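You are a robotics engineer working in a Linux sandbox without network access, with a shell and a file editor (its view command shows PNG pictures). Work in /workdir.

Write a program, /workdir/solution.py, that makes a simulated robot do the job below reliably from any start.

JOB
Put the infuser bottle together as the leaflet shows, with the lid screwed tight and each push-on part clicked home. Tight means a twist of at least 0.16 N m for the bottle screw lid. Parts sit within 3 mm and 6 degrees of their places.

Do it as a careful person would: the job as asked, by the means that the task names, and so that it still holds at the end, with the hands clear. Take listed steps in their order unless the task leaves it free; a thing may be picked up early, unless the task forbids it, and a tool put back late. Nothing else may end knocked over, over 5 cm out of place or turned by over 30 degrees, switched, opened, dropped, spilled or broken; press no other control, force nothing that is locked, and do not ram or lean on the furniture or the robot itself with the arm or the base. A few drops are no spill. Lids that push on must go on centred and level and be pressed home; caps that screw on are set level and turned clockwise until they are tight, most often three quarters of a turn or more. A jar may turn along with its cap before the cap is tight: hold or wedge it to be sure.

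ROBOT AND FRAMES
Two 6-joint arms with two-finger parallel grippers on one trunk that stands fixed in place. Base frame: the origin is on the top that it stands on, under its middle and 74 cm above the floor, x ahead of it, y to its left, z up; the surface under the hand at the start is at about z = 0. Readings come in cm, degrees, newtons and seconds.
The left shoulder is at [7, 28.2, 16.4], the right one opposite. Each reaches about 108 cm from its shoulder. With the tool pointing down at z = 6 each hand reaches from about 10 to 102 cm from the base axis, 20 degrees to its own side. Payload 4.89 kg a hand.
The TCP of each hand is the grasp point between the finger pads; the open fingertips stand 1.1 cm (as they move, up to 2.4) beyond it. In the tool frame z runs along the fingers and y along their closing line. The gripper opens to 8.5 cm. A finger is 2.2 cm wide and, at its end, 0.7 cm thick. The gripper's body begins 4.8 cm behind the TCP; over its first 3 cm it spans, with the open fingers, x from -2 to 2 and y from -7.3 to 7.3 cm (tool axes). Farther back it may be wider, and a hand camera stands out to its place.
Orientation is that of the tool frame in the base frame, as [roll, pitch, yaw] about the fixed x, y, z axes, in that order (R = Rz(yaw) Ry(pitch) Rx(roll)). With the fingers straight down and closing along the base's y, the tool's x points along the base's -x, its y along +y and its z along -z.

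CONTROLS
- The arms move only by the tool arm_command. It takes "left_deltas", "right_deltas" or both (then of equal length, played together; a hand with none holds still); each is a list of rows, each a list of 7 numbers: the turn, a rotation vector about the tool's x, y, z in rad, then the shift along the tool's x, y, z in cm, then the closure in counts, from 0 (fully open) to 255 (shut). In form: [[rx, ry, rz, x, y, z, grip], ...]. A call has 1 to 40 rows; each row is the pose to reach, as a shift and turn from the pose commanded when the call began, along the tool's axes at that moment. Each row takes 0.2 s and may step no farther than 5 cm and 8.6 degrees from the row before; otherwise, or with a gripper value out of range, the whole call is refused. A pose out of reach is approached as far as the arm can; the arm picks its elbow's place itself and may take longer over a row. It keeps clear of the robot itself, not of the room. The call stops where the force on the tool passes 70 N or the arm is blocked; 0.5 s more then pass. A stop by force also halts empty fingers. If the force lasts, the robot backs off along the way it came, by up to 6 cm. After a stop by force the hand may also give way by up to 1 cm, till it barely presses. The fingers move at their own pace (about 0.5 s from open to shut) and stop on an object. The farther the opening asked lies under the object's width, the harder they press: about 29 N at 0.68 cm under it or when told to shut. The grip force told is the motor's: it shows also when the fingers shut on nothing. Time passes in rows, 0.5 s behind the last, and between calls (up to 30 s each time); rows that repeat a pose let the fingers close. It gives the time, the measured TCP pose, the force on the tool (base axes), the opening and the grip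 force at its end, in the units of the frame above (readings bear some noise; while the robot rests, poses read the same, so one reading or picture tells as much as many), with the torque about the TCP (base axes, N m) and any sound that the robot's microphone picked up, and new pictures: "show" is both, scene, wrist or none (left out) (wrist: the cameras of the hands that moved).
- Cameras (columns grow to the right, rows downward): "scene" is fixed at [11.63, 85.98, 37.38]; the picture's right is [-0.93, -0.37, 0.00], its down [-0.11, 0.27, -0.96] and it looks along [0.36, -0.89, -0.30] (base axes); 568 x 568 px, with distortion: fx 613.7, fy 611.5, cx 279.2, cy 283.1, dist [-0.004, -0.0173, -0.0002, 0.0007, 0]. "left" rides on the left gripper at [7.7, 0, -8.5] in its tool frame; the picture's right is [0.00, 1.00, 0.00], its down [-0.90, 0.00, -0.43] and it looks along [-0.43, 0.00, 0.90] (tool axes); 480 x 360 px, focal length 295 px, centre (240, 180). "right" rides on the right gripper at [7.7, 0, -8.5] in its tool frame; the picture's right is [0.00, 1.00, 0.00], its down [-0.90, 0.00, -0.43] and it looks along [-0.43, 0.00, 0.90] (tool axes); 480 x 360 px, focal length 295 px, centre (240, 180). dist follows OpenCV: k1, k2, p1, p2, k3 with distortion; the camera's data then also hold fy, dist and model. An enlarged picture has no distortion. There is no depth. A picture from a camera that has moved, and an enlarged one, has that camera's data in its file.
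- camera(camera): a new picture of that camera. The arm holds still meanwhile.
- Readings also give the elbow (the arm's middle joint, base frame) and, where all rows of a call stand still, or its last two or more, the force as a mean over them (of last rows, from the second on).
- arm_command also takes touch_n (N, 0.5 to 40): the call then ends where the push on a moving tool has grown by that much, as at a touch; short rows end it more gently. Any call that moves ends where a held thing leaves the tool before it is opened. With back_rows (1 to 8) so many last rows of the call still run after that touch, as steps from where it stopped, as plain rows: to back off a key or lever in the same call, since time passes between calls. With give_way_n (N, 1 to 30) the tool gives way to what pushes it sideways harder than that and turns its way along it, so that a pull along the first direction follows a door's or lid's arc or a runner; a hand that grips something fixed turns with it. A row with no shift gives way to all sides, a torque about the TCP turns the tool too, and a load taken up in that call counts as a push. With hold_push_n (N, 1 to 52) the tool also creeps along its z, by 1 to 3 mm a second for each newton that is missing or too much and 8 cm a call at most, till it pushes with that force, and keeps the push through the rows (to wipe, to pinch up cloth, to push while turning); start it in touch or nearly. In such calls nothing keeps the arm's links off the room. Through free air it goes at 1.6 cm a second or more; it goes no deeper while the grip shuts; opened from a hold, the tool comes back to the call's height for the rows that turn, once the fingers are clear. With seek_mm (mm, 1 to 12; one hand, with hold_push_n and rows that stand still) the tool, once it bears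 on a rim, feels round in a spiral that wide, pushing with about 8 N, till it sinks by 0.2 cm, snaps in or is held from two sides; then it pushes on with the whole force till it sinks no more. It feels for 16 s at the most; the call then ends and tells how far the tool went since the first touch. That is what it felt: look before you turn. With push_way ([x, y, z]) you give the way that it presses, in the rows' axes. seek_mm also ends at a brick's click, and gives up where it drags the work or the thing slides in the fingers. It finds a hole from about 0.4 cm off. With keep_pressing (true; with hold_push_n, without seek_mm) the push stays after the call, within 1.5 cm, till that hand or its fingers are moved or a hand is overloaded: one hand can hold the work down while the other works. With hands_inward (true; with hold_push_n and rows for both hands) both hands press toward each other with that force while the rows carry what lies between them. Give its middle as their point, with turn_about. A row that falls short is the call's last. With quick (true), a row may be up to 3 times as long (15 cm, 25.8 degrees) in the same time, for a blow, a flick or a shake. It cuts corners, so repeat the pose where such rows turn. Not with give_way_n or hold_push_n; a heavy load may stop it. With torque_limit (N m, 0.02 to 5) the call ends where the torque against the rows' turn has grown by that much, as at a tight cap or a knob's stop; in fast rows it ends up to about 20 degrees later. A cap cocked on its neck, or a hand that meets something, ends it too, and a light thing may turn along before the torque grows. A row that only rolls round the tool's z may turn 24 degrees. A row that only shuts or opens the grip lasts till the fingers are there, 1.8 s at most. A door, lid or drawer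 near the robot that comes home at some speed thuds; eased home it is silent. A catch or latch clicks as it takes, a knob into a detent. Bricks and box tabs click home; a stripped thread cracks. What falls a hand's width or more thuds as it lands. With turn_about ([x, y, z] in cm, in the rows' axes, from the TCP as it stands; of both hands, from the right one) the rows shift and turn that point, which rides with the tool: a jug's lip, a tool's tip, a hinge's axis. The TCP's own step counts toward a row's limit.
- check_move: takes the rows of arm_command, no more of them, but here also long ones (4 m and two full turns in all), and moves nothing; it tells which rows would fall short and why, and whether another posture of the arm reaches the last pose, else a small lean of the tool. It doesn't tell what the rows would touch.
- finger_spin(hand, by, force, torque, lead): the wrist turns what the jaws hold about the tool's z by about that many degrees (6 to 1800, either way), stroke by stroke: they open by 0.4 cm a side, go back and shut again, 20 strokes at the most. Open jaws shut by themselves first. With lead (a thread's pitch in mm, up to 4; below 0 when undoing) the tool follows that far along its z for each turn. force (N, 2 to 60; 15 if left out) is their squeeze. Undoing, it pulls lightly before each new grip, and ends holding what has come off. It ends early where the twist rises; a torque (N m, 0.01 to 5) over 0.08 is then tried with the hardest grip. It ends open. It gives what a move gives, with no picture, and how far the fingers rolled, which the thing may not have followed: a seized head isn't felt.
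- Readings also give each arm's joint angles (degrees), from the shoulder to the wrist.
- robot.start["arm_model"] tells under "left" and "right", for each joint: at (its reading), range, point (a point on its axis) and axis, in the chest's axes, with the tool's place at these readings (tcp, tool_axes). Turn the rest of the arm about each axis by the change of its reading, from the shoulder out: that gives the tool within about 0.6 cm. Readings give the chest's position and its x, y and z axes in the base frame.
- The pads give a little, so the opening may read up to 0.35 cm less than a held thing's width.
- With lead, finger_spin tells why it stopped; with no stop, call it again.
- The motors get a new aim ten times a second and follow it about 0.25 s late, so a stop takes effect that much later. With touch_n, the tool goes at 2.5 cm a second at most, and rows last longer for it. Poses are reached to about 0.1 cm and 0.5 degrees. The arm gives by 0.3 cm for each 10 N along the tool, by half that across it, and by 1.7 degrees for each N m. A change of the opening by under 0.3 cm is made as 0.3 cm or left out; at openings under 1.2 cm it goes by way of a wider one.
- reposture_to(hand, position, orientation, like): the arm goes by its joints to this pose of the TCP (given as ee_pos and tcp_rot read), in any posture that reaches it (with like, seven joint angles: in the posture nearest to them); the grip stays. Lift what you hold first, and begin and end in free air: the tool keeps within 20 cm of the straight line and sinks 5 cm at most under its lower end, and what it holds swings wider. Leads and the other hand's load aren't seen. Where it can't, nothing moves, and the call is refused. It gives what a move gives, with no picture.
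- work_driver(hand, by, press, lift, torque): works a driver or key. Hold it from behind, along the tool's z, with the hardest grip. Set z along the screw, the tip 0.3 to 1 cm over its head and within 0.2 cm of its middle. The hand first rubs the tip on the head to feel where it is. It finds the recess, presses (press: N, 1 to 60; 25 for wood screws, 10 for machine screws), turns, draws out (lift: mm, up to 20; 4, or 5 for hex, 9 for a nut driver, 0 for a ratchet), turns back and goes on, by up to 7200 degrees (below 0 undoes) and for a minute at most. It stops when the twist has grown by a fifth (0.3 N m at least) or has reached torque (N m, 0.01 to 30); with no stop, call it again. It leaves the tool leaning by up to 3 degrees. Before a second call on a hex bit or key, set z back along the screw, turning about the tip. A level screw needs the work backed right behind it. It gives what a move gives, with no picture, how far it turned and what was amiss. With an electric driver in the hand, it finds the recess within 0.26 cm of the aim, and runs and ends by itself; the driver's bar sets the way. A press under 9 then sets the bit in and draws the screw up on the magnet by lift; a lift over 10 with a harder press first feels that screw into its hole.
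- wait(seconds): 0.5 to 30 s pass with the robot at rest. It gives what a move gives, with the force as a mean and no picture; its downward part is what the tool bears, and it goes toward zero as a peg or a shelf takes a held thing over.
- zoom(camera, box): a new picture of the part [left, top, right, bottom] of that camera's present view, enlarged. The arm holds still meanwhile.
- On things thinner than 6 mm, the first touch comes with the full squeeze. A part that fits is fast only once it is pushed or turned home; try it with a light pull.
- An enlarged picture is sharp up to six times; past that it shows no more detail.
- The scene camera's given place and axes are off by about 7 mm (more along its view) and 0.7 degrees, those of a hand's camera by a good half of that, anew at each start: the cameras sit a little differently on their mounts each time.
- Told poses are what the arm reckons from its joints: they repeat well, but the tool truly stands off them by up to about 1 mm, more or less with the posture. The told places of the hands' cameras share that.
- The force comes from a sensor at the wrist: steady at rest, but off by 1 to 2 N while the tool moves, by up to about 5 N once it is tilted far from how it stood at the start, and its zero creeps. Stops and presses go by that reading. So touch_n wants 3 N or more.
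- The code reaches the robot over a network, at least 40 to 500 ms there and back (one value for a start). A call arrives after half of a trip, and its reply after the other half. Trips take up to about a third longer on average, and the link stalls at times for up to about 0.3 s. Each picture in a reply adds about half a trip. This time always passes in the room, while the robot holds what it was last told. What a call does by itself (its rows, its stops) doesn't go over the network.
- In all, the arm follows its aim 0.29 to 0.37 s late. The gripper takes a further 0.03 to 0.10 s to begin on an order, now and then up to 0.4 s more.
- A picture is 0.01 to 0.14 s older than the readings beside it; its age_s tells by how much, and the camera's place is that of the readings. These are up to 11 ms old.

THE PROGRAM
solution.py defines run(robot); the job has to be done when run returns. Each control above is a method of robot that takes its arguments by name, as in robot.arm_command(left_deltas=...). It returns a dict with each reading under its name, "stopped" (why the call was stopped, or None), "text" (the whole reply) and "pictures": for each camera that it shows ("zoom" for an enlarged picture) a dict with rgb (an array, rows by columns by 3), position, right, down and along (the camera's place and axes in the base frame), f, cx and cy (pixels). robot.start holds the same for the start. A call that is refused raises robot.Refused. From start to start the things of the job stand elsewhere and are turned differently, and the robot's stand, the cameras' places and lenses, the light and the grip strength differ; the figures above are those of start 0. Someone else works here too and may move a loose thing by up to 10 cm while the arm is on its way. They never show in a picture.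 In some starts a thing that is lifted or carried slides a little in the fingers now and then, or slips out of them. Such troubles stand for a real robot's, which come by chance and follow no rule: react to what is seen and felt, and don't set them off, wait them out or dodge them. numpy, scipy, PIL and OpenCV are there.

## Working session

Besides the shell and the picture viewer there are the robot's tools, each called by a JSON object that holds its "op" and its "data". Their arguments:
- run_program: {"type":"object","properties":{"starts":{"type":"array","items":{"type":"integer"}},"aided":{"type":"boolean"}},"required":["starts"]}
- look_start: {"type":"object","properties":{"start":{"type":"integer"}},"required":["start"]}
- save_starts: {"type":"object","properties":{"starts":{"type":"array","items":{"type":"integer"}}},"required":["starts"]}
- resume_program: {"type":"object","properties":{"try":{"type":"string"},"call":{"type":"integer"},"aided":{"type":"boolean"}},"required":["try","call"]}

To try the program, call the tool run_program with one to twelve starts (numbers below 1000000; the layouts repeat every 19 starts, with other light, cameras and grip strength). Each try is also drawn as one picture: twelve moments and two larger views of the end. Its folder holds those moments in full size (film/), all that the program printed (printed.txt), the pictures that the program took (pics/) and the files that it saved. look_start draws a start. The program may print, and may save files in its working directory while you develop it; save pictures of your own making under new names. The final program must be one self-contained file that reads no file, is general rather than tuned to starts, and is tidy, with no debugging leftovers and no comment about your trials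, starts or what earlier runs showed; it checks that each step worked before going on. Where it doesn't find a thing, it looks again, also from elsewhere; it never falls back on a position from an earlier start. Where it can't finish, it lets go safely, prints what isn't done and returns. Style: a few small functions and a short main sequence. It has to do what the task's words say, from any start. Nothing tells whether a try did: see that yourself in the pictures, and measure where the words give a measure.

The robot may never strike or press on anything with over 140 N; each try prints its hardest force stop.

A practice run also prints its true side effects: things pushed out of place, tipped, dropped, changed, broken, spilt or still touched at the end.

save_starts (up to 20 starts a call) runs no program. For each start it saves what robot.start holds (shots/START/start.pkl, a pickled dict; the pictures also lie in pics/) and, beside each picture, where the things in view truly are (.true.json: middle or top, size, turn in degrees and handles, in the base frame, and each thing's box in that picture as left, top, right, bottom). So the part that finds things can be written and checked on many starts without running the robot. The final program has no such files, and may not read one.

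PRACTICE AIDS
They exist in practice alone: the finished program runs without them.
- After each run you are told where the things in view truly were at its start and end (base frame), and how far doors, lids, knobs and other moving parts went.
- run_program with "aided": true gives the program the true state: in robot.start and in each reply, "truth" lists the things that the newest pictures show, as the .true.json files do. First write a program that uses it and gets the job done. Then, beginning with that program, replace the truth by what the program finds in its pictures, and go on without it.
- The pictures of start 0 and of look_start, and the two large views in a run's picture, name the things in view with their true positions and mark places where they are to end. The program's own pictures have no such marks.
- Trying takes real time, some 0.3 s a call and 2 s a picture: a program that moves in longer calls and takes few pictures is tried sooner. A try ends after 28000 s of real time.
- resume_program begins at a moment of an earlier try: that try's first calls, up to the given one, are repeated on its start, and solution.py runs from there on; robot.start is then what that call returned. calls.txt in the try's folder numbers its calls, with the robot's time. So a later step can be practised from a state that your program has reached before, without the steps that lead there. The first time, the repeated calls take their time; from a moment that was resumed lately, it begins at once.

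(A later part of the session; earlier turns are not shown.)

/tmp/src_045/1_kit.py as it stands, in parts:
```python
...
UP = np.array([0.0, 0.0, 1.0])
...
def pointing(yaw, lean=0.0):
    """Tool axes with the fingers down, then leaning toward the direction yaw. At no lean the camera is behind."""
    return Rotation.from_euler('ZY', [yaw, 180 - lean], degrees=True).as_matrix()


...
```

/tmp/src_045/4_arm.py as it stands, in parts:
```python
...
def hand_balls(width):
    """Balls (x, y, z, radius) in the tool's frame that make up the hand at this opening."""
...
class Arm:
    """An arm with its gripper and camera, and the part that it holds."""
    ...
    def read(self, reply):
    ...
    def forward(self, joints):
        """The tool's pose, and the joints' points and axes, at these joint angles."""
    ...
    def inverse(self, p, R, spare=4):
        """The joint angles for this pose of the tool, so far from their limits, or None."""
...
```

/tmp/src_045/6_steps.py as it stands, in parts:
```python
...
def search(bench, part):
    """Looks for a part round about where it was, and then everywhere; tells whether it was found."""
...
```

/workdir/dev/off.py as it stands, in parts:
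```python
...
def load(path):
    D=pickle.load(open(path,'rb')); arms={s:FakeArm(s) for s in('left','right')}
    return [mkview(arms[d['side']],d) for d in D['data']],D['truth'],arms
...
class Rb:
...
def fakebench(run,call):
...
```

```bash
cd /workdir && cat dev/verdict.py; python dev/verdict.py 045; sed -n 229,300p runs/045_start84/log.txt | grep -v "check:\|cand" | cut -c1-250; ls runs/045_start84; sed -n 438,448p runs/045_start84/calls.txt | cut -c1-400
```

```text
import sys,glob,re
for d in sorted(glob.glob('/workdir/runs/'+sys.argv[1]+'*'),key=lambda s:int(s.split('start')[-1])):
    cur=None; snaps=[]; mz=[]; other=[]; tro=[]
    for l in open(d+'/log.txt'):
        m=re.search(r'> (?:approach|recover) (.*)',l)
        if m: cur=m.group(1).strip()
        if 'snap' in l: snaps.append(cur[:5]+':'+(re.search(r'hold_push_n.: (\d+)',l) or [0,'t'])[1])
        if cur=='lid' and 'hold_push' in l: mz.append(float(re.search(r'Mz (\S+)',l).group(1)))
        for w in ('thud','crack'):
            if l.rstrip().endswith(w): other.append(w+':'+str(cur))
        if '! mount' in l or '! recover' in l or '! align' in l: tro.append(l.split('!')[1].strip()[:60])
        if '> press' in l and cur not in('stopper',) or '> centre_stick' in l or '> stroke' in l: other.append(l.split('>')[1].strip())
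    print(d.split('/')[-1], ' '.join(snaps), 'Mz %.2f-%.2f'%(mz[0],mz[-1]) if mz else '', other or '', tro[:6] or '')
045_start84 body:22 stopp:22 strai:22 spout:22 cap:14 Mz 0.02-0.30 ['press_round seal ring right'] ['mount the seal ring slipped out of the fingers']
045_start85 body:22 stopp:22 strai:22 spout:22 cap:14 Mz 0.05-0.23 ['press_round seal ring right'] ['mount the left arm was held up: None']
045_start86 body:22 stopp:22 strai:22 spout:22 cap:14 Mz 0.01-0.29 ['thud:strainer', 'press_round seal ring right'] ['mount the body slipped out of the fingers', 'mount the strainer slipped out of the fingers']
045_start87 body:22 stopp:22 strai:22 spout:22 cap:14 Mz -0.02-0.24 ['press_round seal ring right'] 
045_start88 body:22 stopp:22 strai:22 spout:22 cap:14 Mz 0.03-0.30 ['press_round seal ring right'] 
045_start89 body:22 stopp:22 strai:22 spout:22 cap:14 Mz -0.01-0.28 ['thud:sleeve', 'press_round seal ring right'] 
045_start90 body:22 stopp:22 strai:22 spout:22 cap:14 Mz -0.08-0.28 ['press_round seal ring right'] 
045_start91 body:22 stopp:22 strai:22 spout:22 cap:14 Mz 0.01-0.30 ['press_round seal ring right'] 
045_start92 body:22 stopp:22 strai:22 spout:22 cap:14 Mz -0.01-0.26 ['press_round seal ring right'] 
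045_start93 body:22 stopp:22 strai:22 spout:14 cap:14 Mz 0.00-0.29 ['press_round seal ring right'] 
045_start94 body:22 stopp:22 strai:22 spout:22 cap:14 Mz 0.03-0.31 ['press_round seal ring right'] 
045_start95 body:22 stopp:22 strai:14 spout:14 cap:14 Mz -0.01-0.26 ['stroke_down sleeve left', 'press_round seal ring right'] ['mount the strainer does not go in', 'mount the strainer slipped out of the fingers']
[429 593s]  > approach seal ring
[431 593s]   = plan_grasp seal ring [ 24.08 -18.02   2.21] tilt 0.5 -> ('right', (15, 0, np.float64(0.235)), 'w 1.95')
[437 599s]   fit approach seal ring [77, 78] score 0.47 moved [-0.05 -0.04 -0.13] [ 24.03 -18.05   2.08] tilt 2.0
[437 599s]   fit approach seal ring [77, 78] score 0.47 moved [-0.05 -0.04 -0.13] [ 24.03 -18.05   2.08] tilt 1.9
[437 599s]   fit approach seal ring [78] score 0.59 moved [ 0.01  0.   -0.  ] [ 24.04 -18.05   2.08] tilt 2.0
[437 599s]   fit approach seal ring [77, 78] score 0.48 moved [-0.01 -0.   -0.  ] [ 24.03 -18.05   2.08] tilt 2.1
[437 599s]   fit approach seal ring [77, 78] score 0.41 moved [ 0.    0.01 -0.02] [ 24.03 -18.05   2.06] tilt 0.0
[437 599s]  > pick seal ring right
[441 605s]     r {'touch_n': 4} p [ 23.99 -18.1    4.34] tip 1.89 w 1.29 F [0.4, 0.4, 0.3] Mz 0.01 j6 11.7  
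[443 607s]     r {'grip': 1.97, 'gf': 0.0} p [ 24.06 -17.97   4.53] tip 2.09 w 1.96 F [0.3, 0.1, 1.3] Mz 0.02 j6 11.4 stopped in row 2 (right hand): the force on the tool passed  
[446 611s]  > carry_over seal ring right
[455 618s]   fit locate_bottle strainer [79, 80, 81] score 0.54 moved [-0.   -0.07 -0.  ] [28.79 -6.05 17.85] tilt 0.0
[455 618s]   fit locate_bottle strainer [79, 80, 81] score 0.55 moved [-0.   -0.07 -0.  ] [28.79 -6.05 17.85] tilt 0.0
[455 618s]   fit locate_bottle strainer [79, 80, 81] score 0.55 moved [-0. -0. -0.] [28.79 -6.05 17.85] tilt 0.0
[456 618s]    fit check_load seal ring [82] score 0.03 moved [-0.   -0.   -0.02] [28.75 -5.97 21.16] tilt 0.1
[456 618s]    fit check_load seal ring [82] score 0.08 moved [0.03 0.   1.62] [28.78 -5.97 22.8 ] tilt 0.6
[456 618s]    fit check_load seal ring [82] score 0.09 moved [0.28 0.14 1.36] [29.03 -5.83 22.54] tilt 0.6
[456 618s]   ! check_load the seal ring slipped out of the fingers
[456 618s]  ! carry_over the seal ring slipped out of the fingers
[456 618s] ! mount the seal ring slipped out of the fingers
[456 618s] > recover seal ring
[459 624s]    l {'grip': 8.5, 'gf': 0.0} p [43.88 41.97 30.02] tip 28.89 w 8.51 F [0.1, -0.5, -1.0] Mz 0.02 j6 -20.8  
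[474 638s]    r {'grip': 8.5, 'gf': 0.2} p [ 44.07 -41.96  30.19] tip 29.05 w 8.48 F [0.6, 0.7, 0.0] Mz 0.0 j6 -20.5  
[488 650s]  > search seal ring
[494 675s]   = identify seal ring [ 24.09 -18.05   1.94] tilt 0.1 -> True
[501 698s]   = identify seal ring [ 24.03 -18.02   1.98] tilt 0.1 -> True
[501 698s]  > approach seal ring
[503 698s]   = plan_grasp seal ring [ 24.03 -18.02   1.98] tilt 0.1 -> ('right', (15, 0, np.float64(0.235)), 'w 1.95')
[509 706s]   fit approach seal ring [95, 96] score 0.53 moved [-0.02 -0.03  0.07] [ 24.01 -18.05   2.05] tilt 0.2
[509 706s]   fit approach seal ring [95, 96] score 0.53 moved [-0.02 -0.03  0.07] [ 24.01 -18.05   2.05] tilt 0.2
[509 706s]   fit approach seal ring [96] score 0.61 moved [-0.   -0.01 -0.01] [ 24.01 -18.06   2.04] tilt 0.2
[509 706s]   fit approach seal ring [95, 96] score 0.53 moved [0.   0.01 0.01] [ 24.01 -18.05   2.05] tilt 0.2
[509 706s]   fit approach seal ring [95, 96] score 0.53 moved [ 0. -0. -0.] [ 24.01 -18.05   2.05] tilt 0.0
[509 706s]  > pick seal ring right
[513 712s]     r {'touch_n': 4} p [ 23.94 -18.07   4.36] tip 1.91 w 1.2 F [0.1, 0.2, -0.1] Mz 0.02 j6 11.6  
[517 717s]     r {'grip': 1.97, 'gf': 0.0} p [ 24.05 -18.09   4.38] tip 1.94 w 1.96 F [-0.1, 0.6, 0.4] Mz 0.02 j6 11.4  
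[520 721s]  > carry_over seal ring right
[529 728s]   fit locate_bottle strainer [97, 98, 99] score 0.47 moved [-0.02  0.    0.04] [28.77 -6.05 17.9 ] tilt 0.0
[529 728s]   fit locate_bottle strainer [97, 98, 99] score 0.47 moved [-0.02  0.    0.04] [28.77 -6.05 17.9 ] tilt 0.0
[529 728s]   fit locate_bottle strainer [97, 98, 99] score 0.48 moved [-0.01 -0.    0.02] [28.76 -6.05 17.92] tilt 0.0
[530 728s]    fit check_load seal ring [100] score 0.39 moved [ 0.04 -0.03 -0.01] [28.79 -6.   21.14] tilt 1.7
[530 728s]    fit check_load seal ring [100] score 0.40 moved [ 0.04 -0.03 -0.02] [28.8  -6.   21.14] tilt 1.7
[530 728s]    fit check_load seal ring [100] score 0.43 moved [ 0.06 -0.02 -0.04] [28.81 -5.99 21.12] tilt 1.8
[530 728s]   = check_load seal ring [28.75 -5.97 21.16] tilt 0.4 -> 
[533 733s]  > lower seal ring right
[537 740s]     r {'touch_n': 4} p [28.84 -6.13 20.24] tip 17.80 w 1.96 F [0.0, -0.1, 1.1] Mz 0.02 j6 9.2 stopped in row 15 (right hand): the force on the tool change 
[539 743s]    r {'grip': 1.3, 'gf': 0.0} p [28.76 -6.07 20.25] tip 17.80 w 1.23 F [0.2, 0.1, 0.3] Mz 0.02 j6 9.4  
[539 743s]  > press_round seal ring right
[541 746s]     r {'grip': 4.03, 'gf': 0.0} p [28.74 -6.06 22.32] tip 20.05 w 4.03 F [-0.1, 0.3, -0.2] Mz 0.0 j6 9.4  
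[545 755s]     r {'touch_n': 4} p [28.81 -6.02 19.29] tip 17.03 w 4.09 F [-0.3, 0.2, 1.3] Mz 0.02 j6 9.7 stopped in row 24 (right hand): the force on the tool change 
[546 757s]     r {'hold_push_n': 8} p [28.8  -6.02 19.27] tip 17.01 w 4.09 F [0.1, 0.0, 7.7] Mz 0.03 j6 9.8  
[550 762s]     r {'grip': 4.03, 'gf': 0.1} p [28.85 -6.01 22.34] tip 20.07 w 4.03 F [-0.1, 0.4, -0.4] Mz 0.0 j6 9.7  
[554 773s]     r {'touch_n': 4} p [28.84 -6.05 19.3 ] tip 17.04 w 4.09 F [-0.3, 0.3, 1.0] Mz 0.02 j6 -50.6 stopped in row 24 (right hand): the force on the tool change 
[555 776s]     r {'hold_push_n': 8} p [28.85 -6.   19.26] tip 17.00 w 4.12 F [-0.9, -0.3, 8.0] Mz 0.02 j6 -50.6  
[559 781s]     r {'grip': 4.03, 'gf': 0.1} p [28.8  -6.06 22.37] tip 20.10 w 4.03 F [0.2, 0.3, -0.1] Mz -0.01 j6 -50.8  
[561 789s]     r {'touch_n': 4} p [28.79 -5.98 19.31] tip 17.05 w 4.09 F [-0.2, 0.0, 1.2] Mz 0.03 j6 -110.0 stopped in row 24 (right hand): the force on the tool change 
[562 791s]     r {'hold_push_n': 8} p [28.8  -5.96 19.28] tip 17.02 w 4.09 F [-0.4, -0.1, 7.8] Mz 0.03 j6 -109.9  
calls.txt
film
film.png
log.txt
pics
printed.txt
solution.py
state_106.pkl
state_143.pkl
state_189.pkl
state_240.pkl
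state_285.pkl
state_334.pkl
state_393.pkl
state_429.pkl
state_501.pkl
state_571.pkl
state_643.pkl
state_675.pkl
state_70.pkl
state_716.pkl
views.pkl
438 600.9 s arm_command
439 602.1 s arm_command
440 603.3 s arm_command
441 604.7 s arm_command
442 605.9 s arm_command
443 607.0 s arm_command
444 608.4 s arm_command
445 609.6 s arm_command
446 610.8 s arm_command
447 611.1 s check_move
448 614.1 s arm_command
```

```bash
cd /workdir && ls runs/045_start84/pics | sed -n 150,175p; cat dev/mont.py; cat runs/045_start84/printed.txt; sed -n 119,135p runs/045_start85/log.txt | cut -c1-250; sed -n 255,268p runs/045_start85/calls.txt
```

```text
437_zoom.png
440_zoom.json
440_zoom.png
450_zoom.json
450_zoom.png
453_zoom.json
453_zoom.png
456_zoom.json
456_zoom.png
457_zoom.json
457_zoom.png
475_zoom.json
475_zoom.png
478_zoom.json
478_zoom.png
490_zoom.json
490_zoom.png
493_zoom.json
493_zoom.png
496_zoom.json
496_zoom.png
497_zoom.json
497_zoom.png
504_zoom.json
504_zoom.png
507_zoom.json
import sys,cv2,numpy as np
# usage: mont.py out cols scale [flip] files...
out,cols,sc=sys.argv[1],int(sys.argv[2]),float(sys.argv[3])
fs=sys.argv[4:]
flip=False
if fs[0]=='flip': flip=True; fs=fs[1:]
ims=[]
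for f in fs:
    im=cv2.imread(f)
    if flip: im=im[::-1,::-1].copy()
    im=cv2.resize(im,None,fx=sc,fy=sc,interpolation=cv2.INTER_CUBIC if sc>1 else cv2.INTER_AREA)
    cv2.putText(im,f.split('/')[-1][:-4],(4,14),0,0.45,(0,0,255),1)
    ims.append(im)
H=max(i.shape[0] for i in ims);W=max(i.shape[1] for i in ims)
ims=[np.pad(i,((0,H-i.shape[0]),(0,W-i.shape[1]),(0,0))) for i in ims]
while len(ims)%cols: ims.append(ims[0]*0)
cv2.imwrite(out,np.vstack([np.hstack(ims[k:k+cols]) for k in range(0,len(ims),cols)]))
the seal ring slipped out of the fingers
the bottle is assembled
[261 334s]   fit approach basket [47, 48] score 0.57 moved [-0.07  0.1   0.17] [24.24 41.73  5.78] tilt 0.7
[261 334s]   fit approach basket [48] score 0.55 moved [-0. -0. -0.] [24.23 41.73  5.77] tilt 0.7
[261 334s]   fit approach basket [47, 48] score 0.57 moved [0.   0.   0.01] [24.24 41.73  5.78] tilt 0.7
[261 334s]   fit approach basket [47, 48] score 0.54 moved [-0.   -0.05 -0.  ] [24.24 41.68  5.77] tilt 0.0
[261 334s]  > pick basket left
[264 338s]  ! pick the left arm was held up: None
[264 338s] ! mount the left arm was held up: None
[264 338s] > recover basket
[265 344s]    l {'grip': 8.5, 'gf': 0.1} p [25.04 41.97 14.21] tip 12.91 w 8.08 F [20.9, 24.4, -7.8] Mz 0.21 j6 -67.2  
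[280 357s]    r {'grip': 8.5, 'gf': 0.0} p [ 44.03 -42.    29.93] tip 28.81 w 8.52 F [-0.7, -0.3, -0.1] Mz 0.01 j6 -20.8  
[294 368s]  > search basket
[300 406s]    cand basket score 0.59 lik 0.89 [24.24 41.71  5.87] tilt 0.3
[300 406s]    cand basket score 0.49 lik 0.55 [24.36 42.2   4.5 ] tilt 177.9
[300 406s]    cand basket score 0.47 lik 0.75 [24.18 41.46  5.71] tilt 179.1
[300 406s]    cand basket score 0.27 lik 0.33 [25.19 44.93  2.08] tilt 84.9
[300 406s]    cand basket score 0.28 lik 0.41 [24.15 41.26  2.81] tilt 87.1
[300 406s]    cand basket score 0.31 lik 0.34 [24.06 38.23  2.93] tilt 82.7
255 330.6 s check_move
256 330.6 s check_move
257 332.6 s arm_command
258 332.6 s zoom
259 332.8 s check_move
260 334.3 s arm_command
261 334.3 s zoom
262 335.7 s arm_command
263 336.6 s arm_command
264 337.5 s arm_command
265 343.6 s arm_command
266 343.7 s check_move
267 346.6 s arm_command
268 346.7 s zoom
```

View /workdir/runs/045_start84/film.png

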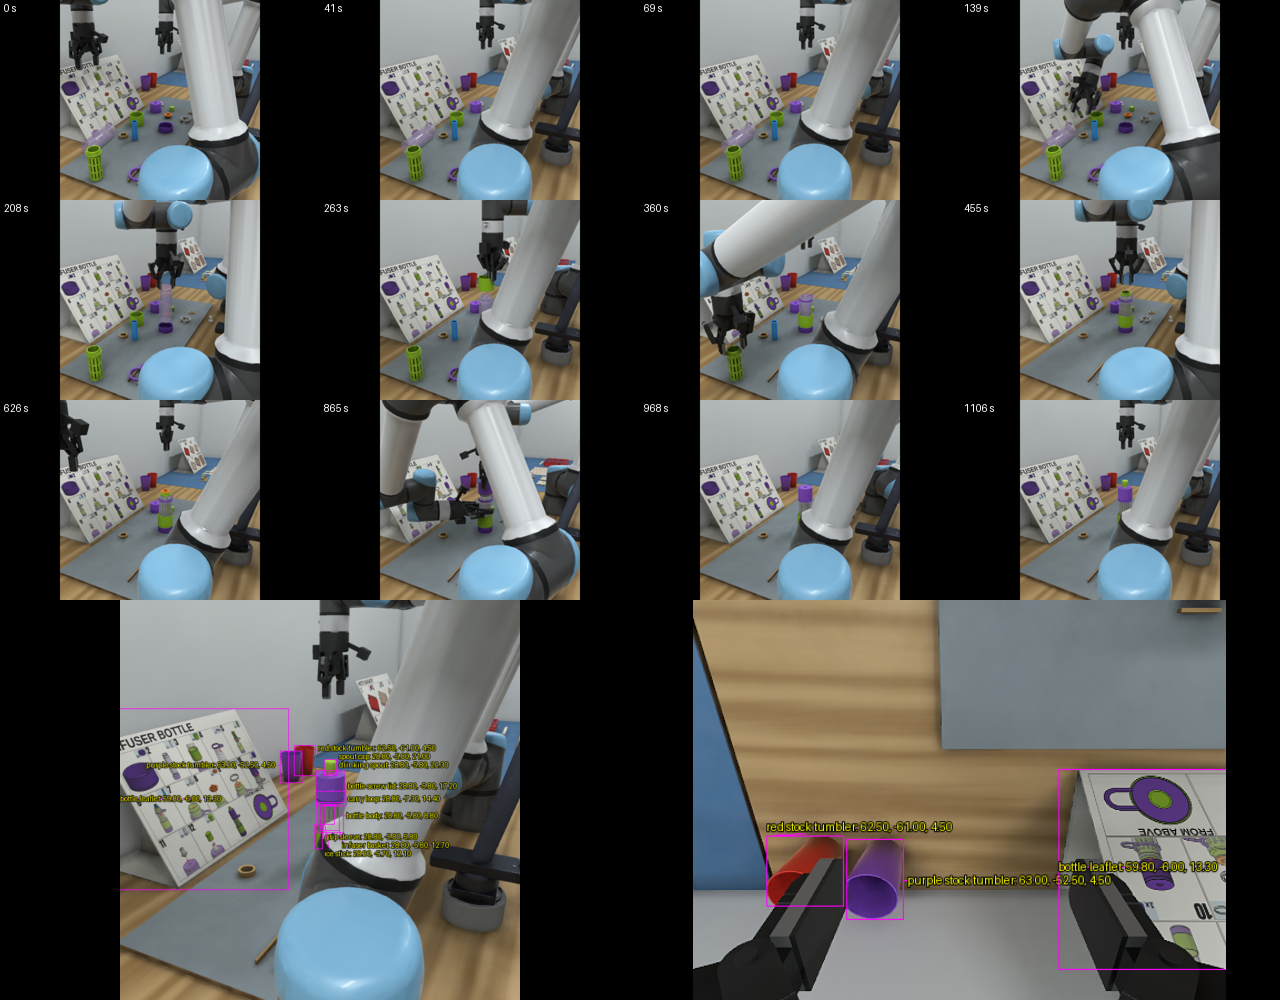

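```bash
cd /workdir && cat dev/off.py; ls runs/045_start85/pics | grep -E "^2[56]"; ls runs/045_start85/film; ls shots | head -30
```

```text
import sys,pickle,glob,time,json
src=''.join(open(f).read() for f in sorted(glob.glob('/workdir/src/*.py')))
exec(compile(src,'src','exec'))
np.set_printoptions(precision=2,suppress=True,linewidth=200)
NAMES={'bottle boot':BOOT,'bottle body':BODY,'grip sleeve':SLEEVE,'carry loop':LOOP,'infuser basket':BASKET,'ice stick':STICK,'ice stick stopper':STOPPER,'strainer':STRAINER,'seal ring':RING,'bottle screw lid':LID,'drinking spout':SPOUT,'spout cap':CAP}
class FakeArm:
    def __init__(s,side):
        s.load=None; s.side=side; s.eye=np.array([7.7,0,-8.42]); a=unit(np.array([-.43,0,.903])); s.lens=np.array([[0,1,0],np.cross(a,[0,1,0]),a]).T
def mkview(arm,d):
    arm.p,arm.R,arm.width=d['p'],d['R'],d['w']; v=View(arm,d['pic']); v.rgb=d['pic']['rgb']; v.tag=d['tag']; return v
def load(path):
    D=pickle.load(open(path,'rb')); arms={s:FakeArm(s) for s in('left','right')}
    return [mkview(arms[d['side']],d) for d in D['data']],D['truth'],arms
def draw(v,parts,k=1):
    im=cv2.resize(v.rgb[...,::-1],None,fx=k,fy=k,interpolation=cv2.INTER_CUBIC)
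    for part in parts:
        P,_,w=edges(part,v)
        for u,ww in zip((v.project(P)+0.5)*k-0.5,w):
            x,y=int(round(u[0])),int(round(u[1])); im[y:y+1+(k>1),x:x+1+(k>1)]=(0,0,255) if ww>0.5 else (0,255,255)
    return im[::-1,::-1].copy()
def grid(ims,cols,path,sc=1):
    H=max(i.shape[0] for i in ims);W=max(i.shape[1] for i in ims)
    ims=[np.pad(i,((0,H-i.shape[0]),(0,W-i.shape[1]),(0,0))) for i in ims]
    while len(ims)%cols: ims.append(ims[0]*0)
    im=np.vstack([np.hstack(ims[k:k+cols]) for k in range(0,len(ims),cols)])
    cv2.imwrite(path,im if sc==1 else cv2.resize(im,None,fx=sc,fy=sc,interpolation=cv2.INTER_AREA))
BYNAME={p.name:p for p in PARTS}
def recs(run):
    out={}
    for d in pickle.load(open(f'/workdir/runs/{run}/views.pkl','rb')):
        a=FakeArm(d['side']); a.eye,a.lens,a.p,a.R,a.width=d['eye'],d['lens'],d['p'],d['R'],d['w']
        pic=dict(d['pic'],rgb=cv2.imdecode(d['pic']['png'],1)); v=View(a,pic); v.rgb=pic['rgb']; v.d=d; v.part=BYNAME[d['part']]; v.who=d['who']; v.n=d['n']; out[d['n']]=v
    return out
def setposes(v):
    for p in PARTS: p.pose=Pose(*v.d['poses'][p.name]) if p.name in v.d['poses'] else None
class Rb:
    def check_move(s,**k): return {}
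def fakebench(run,call):
    st=pickle.load(open(f'/workdir/runs/{run}/state_{call}.pkl','rb')); n=int(run.split('start')[1])%19
    r=Rb(); r.start=pickle.load(open(f'/workdir/shots/{n}/start.pkl','rb')); b=Bench(r)
    for k,q in st['poses'].items(): BYNAME[k].pose=q and Pose(*q)
    b.bottle=[BYNAME[k] for k in st['bottle']]; b.top=Worktop.__new__(Worktop); b.top.__dict__.update(st['top'])
    for a in b.arms:
        a.p,a.R=np.array([44,42.*a.sign,30]),pointing(0); a.joints=a.inverse(a.p,a.R)
    return b
262_zoom.json
262_zoom.png
265_zoom.json
265_zoom.png
266_zoom.json
266_zoom.png
00_0s.png
01_45s.png
02_71s.png
03_136s.png
04_190s.png
05_271s.png
06_336s.png
07_492s.png
08_679s.png
09_888s.png
10_985s.png
11_1110s.png
0
1
10
11
12
13
14
15
16
17
18
2
3
4
5
6
7
8
9
```

```bash
cd /workdir && cat > /tmp/self.py <<'E'
exec(open('/workdir/dev/off.py').read())
import os,re
def selfgap(a,p,R,w):
    j=a.inverse(p,R,-2)
    if j is None: return None
    _,_,P,A=a.forward(j)
    bends=[P[0]-8*UP,P[0],P[1],P[2]+P[1]-P[0]]
    L=np.vstack([np.linspace(x,y,int(np.linalg.norm(y-x)/2)+2) for x,y in zip(bends,bends[1:])])
    h=hand_balls(w); H=h[:,:3]@R.T+p
    d=cdist(H,L)-h[:,3:]
    i,k=np.unravel_index(np.argmin(d),d.shape)
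    return d.min(),h[i],L[k],P
b=fakebench('045_start85',240 if os.path.exists('runs/045_start85/state_240.pkl') else 239)
a=b.arms[0]
for w in (4.83,8.08):
    for p in ([25.04,41.97,14.21],[24.3,41.7,14.2],[24.3,41.7,16.2],[24.3,41.7,11.8]):
        r=selfgap(a,np.array(p),pointing(330,-4),w); print(w,p,r[:3])
print(r[3]); print(a.points,a.axes)
out=[]
for run in sorted(glob.glob('runs/0[34][0-9]_start*')):
    if not os.path.exists(run+'/views.pkl') or int(run[5:8])<34: continue
    n=int(run.split('start')[1])%19
    r=Rb(); r.start=pickle.load(open(f'/workdir/shots/{n}/start.pkl','rb')); arms={s:Arm(r,s) for s in('left','right')}
    for d in pickle.load(open(run+'/views.pkl','rb')):
        for dz in ((0,5) if d['who']=='approach' else (0,)):
            g=selfgap(arms[d['side']],d['p']+d['R'][:,2]*dz,d['R'],d['w'])
            if g and g[0]<11: out.append((g[0],run,d['n'],d['who'],d['part'],d['side'],dz,d['p'],g[1]))
for o in sorted(out,key=lambda o:o[0])[:30]: print('%.1f'%o[0],*o[1:])
E
python /tmp/self.py
```

```text
4.83 [25.04, 41.97, 14.21] (np.float64(9.214906973975468), array([ 0.  , -5.41, -5.88,  1.5 ]), array([14.55, 31.17, 16.39]))
4.83 [24.3, 41.7, 14.2] (np.float64(8.283861990547715), array([ 0.  , -4.71, -3.05,  1.4 ]), array([14.74, 31.31, 16.39]))
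4.83 [24.3, 41.7, 16.2] (np.float64(8.6584081752169), array([ 0.  , -4.71, -3.05,  1.4 ]), array([14.74, 31.31, 16.39]))
4.83 [24.3, 41.7, 11.8] (np.float64(7.663169327916863), array([ 0.  , -5.41, -5.88,  1.5 ]), array([14.74, 31.31, 16.39]))
8.08 [25.04, 41.97, 14.21] (np.float64(7.913928291055539), array([ 0.  , -6.34, -3.9 ,  1.4 ]), array([14.55, 31.17, 16.39]))
8.08 [24.3, 41.7, 14.2] (np.float64(6.938663349754757), array([ 0.  , -6.34, -3.9 ,  1.4 ]), array([14.74, 31.31, 16.39]))
8.08 [24.3, 41.7, 16.2] (np.float64(7.563307651951698), array([ 0.  , -6.34, -3.9 ,  1.4 ]), array([14.74, 31.31, 16.39]))
8.08 [24.3, 41.7, 11.8] (np.float64(6.792950294380722), array([ 0.  , -6.34, -3.9 ,  1.4 ]), array([14.74, 31.31, 16.39]))
[[  6.    42.    16.39]
 [ 14.74  31.31  16.39]
 [-20.06  19.79  41.58]
 [  9.99  44.36  36.18]
 [ 18.04  34.53  36.18]
 [ 25.17  41.21  25.96]]
[[ 6.   42.   16.39]
 [ 6.33 28.2  16.39]
 [-1.78 41.11 58.17]
 [37.38 42.05 59.47]
 [37.69 29.35 59.47]
 [47.68 29.59 49.46]] [[ 0.    0.   -1.  ]
 [-0.02  1.    0.  ]
 [-0.02  1.    0.  ]
 [ 0.02 -1.    0.  ]
 [ 1.    0.02 -0.  ]
 [ 0.    0.    1.  ]]
6.1 runs/041_start69 116 approach spout right 5 [ 19.28 -35.45   7.92] [  7.75   1.1  -10.15   2.3 ]
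6.1 runs/034_start28 48 approach basket left 5 [24.5  41.94 14.85] [  7.75  -1.1  -10.15   2.3 ]
6.8 runs/039_start66 49 approach basket left 5 [24.62 41.87 15.74] [  7.75  -1.1  -10.15   2.3 ]
6.9 runs/045_start88 111 approach spout right 5 [ 18.85 -34.66   7.91] [  7.75   1.1  -10.15   2.3 ]
6.9 runs/034_start32 90 approach spout right 5 [ 17.32 -29.76   7.56] [  7.75   1.1  -10.15   2.3 ]
7.0 runs/045_start85 62 approach basket left 5 [24.22 41.31 15.8 ] [  7.75   1.1  -10.15   2.3 ]
7.3 runs/045_start85 61 approach basket left 5 [24.29 47.21 18.13] [  7.75   1.1  -10.15   2.3 ]
7.8 runs/045_start89 92 approach spout right 5 [ 16.83 -29.42   7.38] [  7.75   1.1  -10.15   2.3 ]
7.9 runs/034_start22 90 approach spout right 5 [ 13.99 -22.41   8.72] [  7.75   1.1  -10.15   2.3 ]
8.0 runs/034_start22 89 approach spout right 5 [ 19.   -26.35  10.09] [  7.75   1.1  -10.15   2.3 ]
8.0 runs/035_start45 68 sightings carry loop left 0 [19.14 27.95 13.46] [  7.75   1.1  -10.15   2.3 ]
8.0 runs/035_start39 73 approach carry loop left 5 [19.38 28.17  8.3 ] [  7.75  -1.1  -10.15   2.3 ]
8.0 runs/045_start94 97 approach spout right 5 [ 24.04 -38.24   8.37] [  7.75   1.1  -10.15   2.3 ]
8.0 runs/035_start45 46 approach carry loop left 5 [19.52 28.23  8.22] [  7.75  -1.1  -10.15   2.3 ]
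8.1 runs/039_start64 40 approach carry loop left 5 [19.55 28.19  8.31] [  7.75  -1.1  -10.15   2.3 ]
8.2 runs/034_start26 40 approach carry loop left 5 [19.55 28.12  7.99] [  7.75  -1.1  -10.15   2.3 ]
8.2 runs/034_start1 40 approach carry loop left 5 [19.67 28.13  8.01] [  7.75  -1.1  -10.15   2.3 ]
8.3 runs/045_start85 39 approach carry loop left 5 [20.27 32.37  8.25] [  7.75  -1.1  -10.15   2.3 ]
8.4 runs/039_start59 42 approach carry loop left 5 [20.27 32.3   8.18] [  7.75  -1.1  -10.15   2.3 ]
8.4 runs/034_start28 40 approach carry loop left 5 [20.33 32.36  8.32] [  7.75  -1.1  -10.15   2.3 ]
8.4 runs/035_start40 40 approach carry loop left 5 [20.36 32.35  8.26] [  7.75  -1.1  -10.15   2.3 ]
8.4 runs/039_start66 40 approach carry loop left 5 [20.37 32.41  8.19] [  7.75  -1.1  -10.15   2.3 ]
8.5 runs/034_start2 40 approach carry loop left 5 [20.39 32.33  8.22] [  7.75  -1.1  -10.15   2.3 ]
8.5 runs/041_start69 83 sightings stopper right 0 [ 26.9  -36.86  12.13] [  7.75  -1.1  -10.15   2.3 ]
8.5 runs/045_start85 48 approach basket left 5 [24.84 41.05 15.66] [ 0.   -5.68 -7.61  1.6 ]
8.6 runs/041_start69 85 sightings stopper right 0 [ 26.84 -37.32  12.05] [ 0.   -6.54 -4.06  1.4 ]
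8.8 runs/035_start41 157 approach spout right 5 [ 13.62 -22.09   8.69] [  7.75   1.1  -10.15   2.3 ]
8.9 runs/045_start85 62 approach basket left 0 [24.22 41.31 15.8 ] [ 0.    4.72 -3.05  1.4 ]
8.9 runs/045_start85 59 sightings basket left 0 [23.96 39.32 20.94] [0.75 4.61 0.77 0.35]
9.1 runs/035_start45 71 approach carry loop left 5 [20.33 27.76  7.96] [  7.75  -1.1  -10.15   2.3 ]
```

```bash
cd /workdir && python dev/mont.py /tmp/m.png 3 0.8 runs/045_start85/film/06_336s.png runs/045_start85/pics/262_zoom.png runs/045_start84/pics/440_zoom.png
```

```text
(no output)
```

View /tmp/m.png

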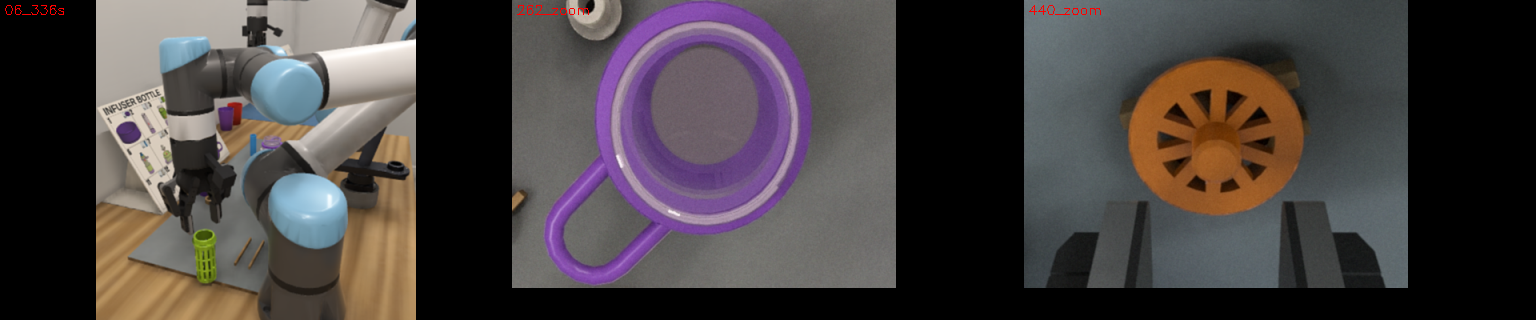

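```bash
cd /workdir && cat > /tmp/self2.py <<'E'
exec(open('/workdir/dev/off.py').read())
import os,re
def selfgap(a,p,R,w):
    j=a.inverse(p,R,-2)
    if j is None: return None
    _,_,P,A=a.forward(j)
    h=hand_balls(w); H=h[:,:3]@R.T+p
    d=cdist(H,np.linspace(P[0]+0.7*(P[1]-P[0]),P[0]+1.15*(P[1]-P[0]),4))-h[:,3:]
    i,k=np.unravel_index(np.argmin(d),d.shape)
    return d.min(),h[i],k,H[i]-P[1],j
out=[]
for run in sorted(glob.glob('runs/0[34][0-9]_start*')):
    if not os.path.exists(run+'/views.pkl') or int(run[5:8])<34: continue
    n=int(run.split('start')[1])%19
    r=Rb(); r.start=pickle.load(open(f'/workdir/shots/{n}/start.pkl','rb')); arms={s:Arm(r,s) for s in('left','right')}
    ds=pickle.load(open(run+'/views.pkl','rb'))
    for d,e in zip(ds,ds[1:]):
        last=d['who']=='approach' and (e['who']!='approach' or e['n']!=d['n']+1)
        for dz in ((0,2,5) if last else (0,)):
            g=selfgap(arms[d['side']],d['p']+d['R'][:,2]*dz,d['R'],d['w'])
            if g and g[0]<11: out.append((g[0],run[5:],d['n'],d['who'],d['part'],d['side'],dz,d['p'],*g[1:]))
for o in sorted(out,key=lambda o:o[0])[:22]: print('%.1f'%o[0],*o[1:-1],np.round(o[-1]))
E
python /tmp/self2.py; sed -n 135,175p runs/045_start85/log.txt | grep -v "cand" | cut -c1-200
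```

```text
6.2 041_start69 116 approach spout right 5 [ 19.28 -35.45   7.92] [  7.75   1.1  -10.15   2.3 ] 0 [ 7.25 -6.87  0.18] [-10. -20. 154. 102. 104. -21.]
6.2 034_start28 48 approach basket left 5 [24.5  41.94 14.85] [  7.75  -1.1  -10.15   2.3 ] 0 [1.7  8.94 4.11] [-43. -53. 154.  98.  92. -43.]
6.3 045_start85 62 approach basket left 5 [24.22 41.31 15.8 ] [  7.75   1.1  -10.15   2.3 ] 3 [8.2  1.76 4.06] [-40. -58. 154.  98.  93.  49.]
6.9 039_start66 49 approach basket left 5 [24.62 41.87 15.74] [  7.75  -1.1  -10.15   2.3 ] 0 [2.07 9.12 5.04] [-42. -53. 153.  97.  93. -42.]
7.2 034_start32 90 approach spout right 5 [ 17.32 -29.76   7.56] [  7.75   1.1  -10.15   2.3 ] 0 [10.4  -3.86 -0.9 ] [ 14. -24. 157. 111. 103. -29.]
7.3 045_start88 111 approach spout right 5 [ 18.85 -34.66   7.91] [  7.75   1.1  -10.15   2.3 ] 0 [ 9.01 -7.23  0.19] [ -1. -20. 155. 104. 107. -27.]
7.6 035_start45 68 sightings carry loop left 0 [19.14 27.95 13.46] [  7.75   1.1  -10.15   2.3 ] 3 [ 6.53 -3.21  7.23] [  2. -56. 150.  93.  90.  33.]
7.9 034_start22 90 approach spout right 5 [ 13.99 -22.41   8.72] [  7.75   1.1  -10.15   2.3 ] 2 [ 8.69  5.36 -0.72] [ 29. -26. 155. 114.  90.  -1.]
8.0 045_start94 97 approach spout right 5 [ 24.04 -38.24   8.37] [  7.75   1.1  -10.15   2.3 ] 0 [ 7.88 -7.93 -0.12] [-22. -22. 154. 109.  99. -21.]
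8.0 035_start39 73 approach carry loop left 5 [19.38 28.17  8.3 ] [  7.75  -1.1  -10.15   2.3 ] 0 [11.08  3.21 -1.09] [ 12. -28. 157. 117.  98. -32.]
8.1 035_start45 46 approach carry loop left 5 [19.52 28.23  8.22] [  7.75  -1.1  -10.15   2.3 ] 0 [11.13  3.21 -1.22] [ 12. -27. 157. 117.  98. -31.]
8.1 034_start28 48 approach basket left 2 [24.5  41.94 14.85] [  7.75  -1.1  -10.15   2.3 ] 0 [1.97 9.03 7.1 ] [-43. -54. 150.  93.  92. -42.]
8.2 039_start64 40 approach carry loop left 5 [19.55 28.19  8.31] [  7.75  -1.1  -10.15   2.3 ] 0 [11.25  3.16 -1.12] [ 12. -27. 157. 117.  98. -31.]
8.2 045_start85 62 approach basket left 2 [24.22 41.31 15.8 ] [  7.75   1.1  -10.15   2.3 ] 3 [8.37 1.68 7.05] [-40. -59. 150.  93.  93.  50.]
8.2 039_start59 24 check_load body left 0 [32.63 35.25 11.77] [ 0.    4.9  -3.11  1.4 ] 3 [ 9.61  2.91 -3.95] [-60.   3. 142.  70.  57.   8.]
8.2 041_start69 116 approach spout right 2 [ 19.28 -35.45   7.92] [  7.75   1.1  -10.15   2.3 ] 0 [ 9.32 -6.5   2.65] [ -8. -21. 150.  96. 103. -20.]
8.3 034_start26 40 approach carry loop left 5 [19.55 28.12  7.99] [  7.75  -1.1  -10.15   2.3 ] 0 [11.28  3.09 -1.45] [ 12. -26. 157. 118.  98. -31.]
8.3 034_start1 40 approach carry loop left 5 [19.67 28.13  8.01] [  7.75  -1.1  -10.15   2.3 ] 0 [11.33  3.12 -1.4 ] [ 12. -26. 157. 118.  98. -31.]
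8.5 041_start69 83 sightings stopper right 0 [ 26.9  -36.86  12.13] [  7.75  -1.1  -10.15   2.3 ] 2 [ 8.26 -3.56  5.9 ] [-25. -48. 150. 103.  90.  13.]
8.5 045_start89 92 approach spout right 5 [ 16.83 -29.42   7.38] [  7.75   1.1  -10.15   2.3 ] 0 [12.15 -4.08 -1.09] [ 20. -24. 158. 114. 106. -38.]
8.5 045_start85 48 approach basket left 5 [24.84 41.05 15.66] [ 0.   -5.68 -7.61  1.6 ] 2 [8.41 5.33 1.74] [-34. -51. 153. 101.  96. -64.]
8.5 034_start32 90 approach spout right 2 [ 17.32 -29.76   7.56] [  7.75   1.1  -10.15   2.3 ] 0 [11.7  -2.86  1.82] [ 15. -26. 152. 104. 102. -27.]
[300 406s]   = identify basket [24.24 41.71  5.87] tilt 0.3 -> True
[304 410s]   check: row 9, 10, 11, 12, 13, 14, 15, 16, 17 (r ... (row 9: the arm would meet the robot's body; short by 0.1 cm and 4.0 degrees; another posture of the arm reach
[307 413s]   = identify basket [24.23 41.66  5.81] tilt 0.5 -> True
[307 413s]  > approach basket
[309 413s]    check: row 9 (row 9: the arm would meet the rob ... (row 9: the arm would meet the robot's body; short by 2.9 cm and 0.0 degrees; no clear posture reaches the las
[311 413s]    check: row 4 (row 4: the arm would meet the rob ... (row 4: the arm would meet the robot's body; short by 3.5 cm and 0.0 degrees; no clear posture reaches the las
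[312 413s]    check: row 3, 4, 5, 6, 7, 8, 9, 10 (row 3: the  ... (row 3: the arm would meet the robot's body; short by 0.9 cm and 8.0 degrees; no clear posture reaches the las
[313 413s]    check: row 8, 9, 10, 11, 12, 13 (row 8: the arm ... (row 8: the arm would meet the robot's body; short by 0.3 cm and 4.0 degrees; no clear posture reaches the las
[315 413s]    check: row 4 (row 4: the arm would meet the rob ... (row 4: the arm would meet the robot's body; short by 3.6 cm and 0.0 degrees; no clear posture reaches the las
[317 413s]    check: row 6 (row 6: the arm would meet the rob ... (row 6: the arm would meet the robot's body; short by 3.6 cm and 0.0 degrees; no clear posture reaches the las
[321 419s]    check: row 9 (row 9: the arm would meet the rob ... (row 9: the arm would meet the robot's body; short by 1.6 cm and 0.0 degrees; no clear posture reaches the las
[323 419s]    check: row 9 (row 9: the arm would meet the rob ... (row 9: the arm would meet the robot's body; short by 0.6 cm and 0.0 degrees; no clear posture reaches the las
[325 419s]    check: row 9 (row 9: the arm would meet the rob ... (row 9: the arm would meet the robot's body; short by 2.1 cm and 0.0 degrees; no clear posture reaches the las
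[327 419s]    check: row 10 (row 10: the arm would meet the r ... (row 10: the arm would meet the robot's body; short by 3.1 cm and 0.0 degrees; no clear posture reaches the la
[329 419s]   = plan_grasp basket [24.23 41.66  5.81] tilt 0.5 -> ('left', (90, 4, 5.3), 'w 3.63')
[335 430s]   fit approach basket [61, 62] score 0.54 moved [ 0.07 -0.02 -0.05] [24.31 41.64  5.77] tilt 0.6
[335 430s]   fit approach basket [61, 62] score 0.55 moved [ 0.07 -0.02 -0.05] [24.31 41.63  5.77] tilt 0.6
[335 430s]   fit approach basket [62] score 0.51 moved [ 0. -0. -0.] [24.31 41.64  5.76] tilt 0.6
```

```bash
cd /workdir && for x in "041_start69 spout" "034_start28 basket" "045_start85 basket" "039_start66 basket" "045_start88 spout"; do set -- $x; echo == $x; grep -A3 "> pick $2" runs/$1/log.txt | cut -c1-170; done; echo; python - <<'E'
import glob,re
import numpy as np
for f in sorted(glob.glob('/workdir/runs/0[34][0-9]_start*/log.txt')):
    if int(f.split('/')[3][:3])<36: continue
    for l in open(f):
        m=re.search(r"F \[(.*?)\]",l)
        if m and 'hold_push' not in l:
            F=np.array(eval('['+m.group(1)+']'))
            if np.hypot(F[0],F[1])>9: print(f.split('/')[3],l.strip()[:170])
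E
```

```text
== 041_start69 spout
[713 1200s]  > pick spout right
[717 1207s]     r {'touch_n': 4} p [ 17.28 -35.99   5.02] tip 2.61 w 2.55 F [-1.8, 1.1, 2.3] Mz 0.08 j6 -19.7  
[719 1210s]     r {'grip': 0.93, 'gf': 25.9} p [ 17.29 -35.99   5.04] tip 2.59 w 1.35 F [-1.7, 1.3, 2.6] Mz 0.09 j6 -20.3  
[721 1213s]  > put_down spout right
--
[744 1250s]  > pick spout right
[748 1257s]     r {'touch_n': 4} p [ 30.7  -35.21   4.75] tip 2.34 w 2.52 F [0.2, 0.0, 2.2] Mz 0.0 j6 -29.2  
[752 1262s]     r {'grip': 0.4, 'gf': 35.0} p [ 30.69 -35.19   4.73] tip 2.28 w 1.33 F [0.0, -0.3, 2.0] Mz -0.01 j6 -29.2  
[755 1267s]  > carry_over spout right
== 034_start28 basket
[258 360s]  > pick basket
[260 364s]     l {'touch_n': 4} p [24.47 41.67 12.12] tip 9.97 w 4.84 F [-0.1, 0.7, 0.7] Mz 0.01 j6 -40.8  
[264 369s]     l {'grip': 2.63, 'gf': 29.5} p [24.5 41.7 12.1] tip 9.79 w 3.68 F [0.0, 0.5, 1.3] Mz 0.02 j6 -40.5  
[267 372s]  > carry_over basket left
== 045_start85 basket
[261 334s]  > pick basket left
[264 338s]  ! pick the left arm was held up: None
[264 338s] ! mount the left arm was held up: None
[264 338s] > recover basket
--
[335 430s]  > pick basket left
[339 436s]     l {'touch_n': 4} p [24.31 41.56 12.1 ] tip 9.95 w 4.84 F [-0.5, 0.9, 0.3] Mz -0.04 j6 50.5  
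[343 441s]     l {'grip': 2.63, 'gf': 40.1} p [24.3  41.57 12.11] tip 9.80 w 3.68 F [-0.5, 0.5, 0.9] Mz -0.01 j6 50.1  
[344 442s]  > carry_over basket left
== 039_start66 basket
[265 463s]  > pick basket left
[269 471s]     l {'touch_n': 4} p [24.45 41.76 12.04] tip 9.89 w 4.84 F [0.3, -0.6, -0.1] Mz -0.01 j6 -41.5  
[273 477s]     l {'grip': 2.63, 'gf': 33.6} p [24.45 41.7  12.13] tip 9.82 w 3.68 F [0.3, -0.5, 0.6] Mz -0.01 j6 -40.4  
[276 482s]  > carry_over basket left
== 045_start88 spout
[759 1180s]  > pick spout right
[763 1187s]     r {'touch_n': 4} p [ 17.21 -35.73   4.93] tip 2.52 w 2.47 F [2.2, -0.3, 0.6] Mz -0.07 j6 -25.8  
[767 1192s]     r {'grip': 0.93, 'gf': 19.4} p [ 17.22 -35.7    5.02] tip 2.57 w 1.41 F [2.0, -0.1, 0.4] Mz -0.06 j6 -25.8  
[770 1196s]  > put_down spout right
--
[791 1229s]  > pick spout right
[795 1235s]     r {'touch_n': 4} p [ 30.49 -34.97   4.82] tip 2.41 w 2.47 F [0.7, -0.9, 0.2] Mz 0.02 j6 -1.2  
[799 1241s]     r {'grip': 0.4, 'gf': 28.8} p [ 30.45 -35.03   4.81] tip 2.36 w 1.41 F [1.4, -0.5, 0.3] Mz 0.01 j6 -1.0  
[800 1242s]  > carry_over spout right

045_start85 [265 344s]    l {'grip': 8.5, 'gf': 0.1} p [25.04 41.97 14.21] tip 12.91 w 8.08 F [20.9, 24.4, -7.8] Mz 0.21 j6 -67.2
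```

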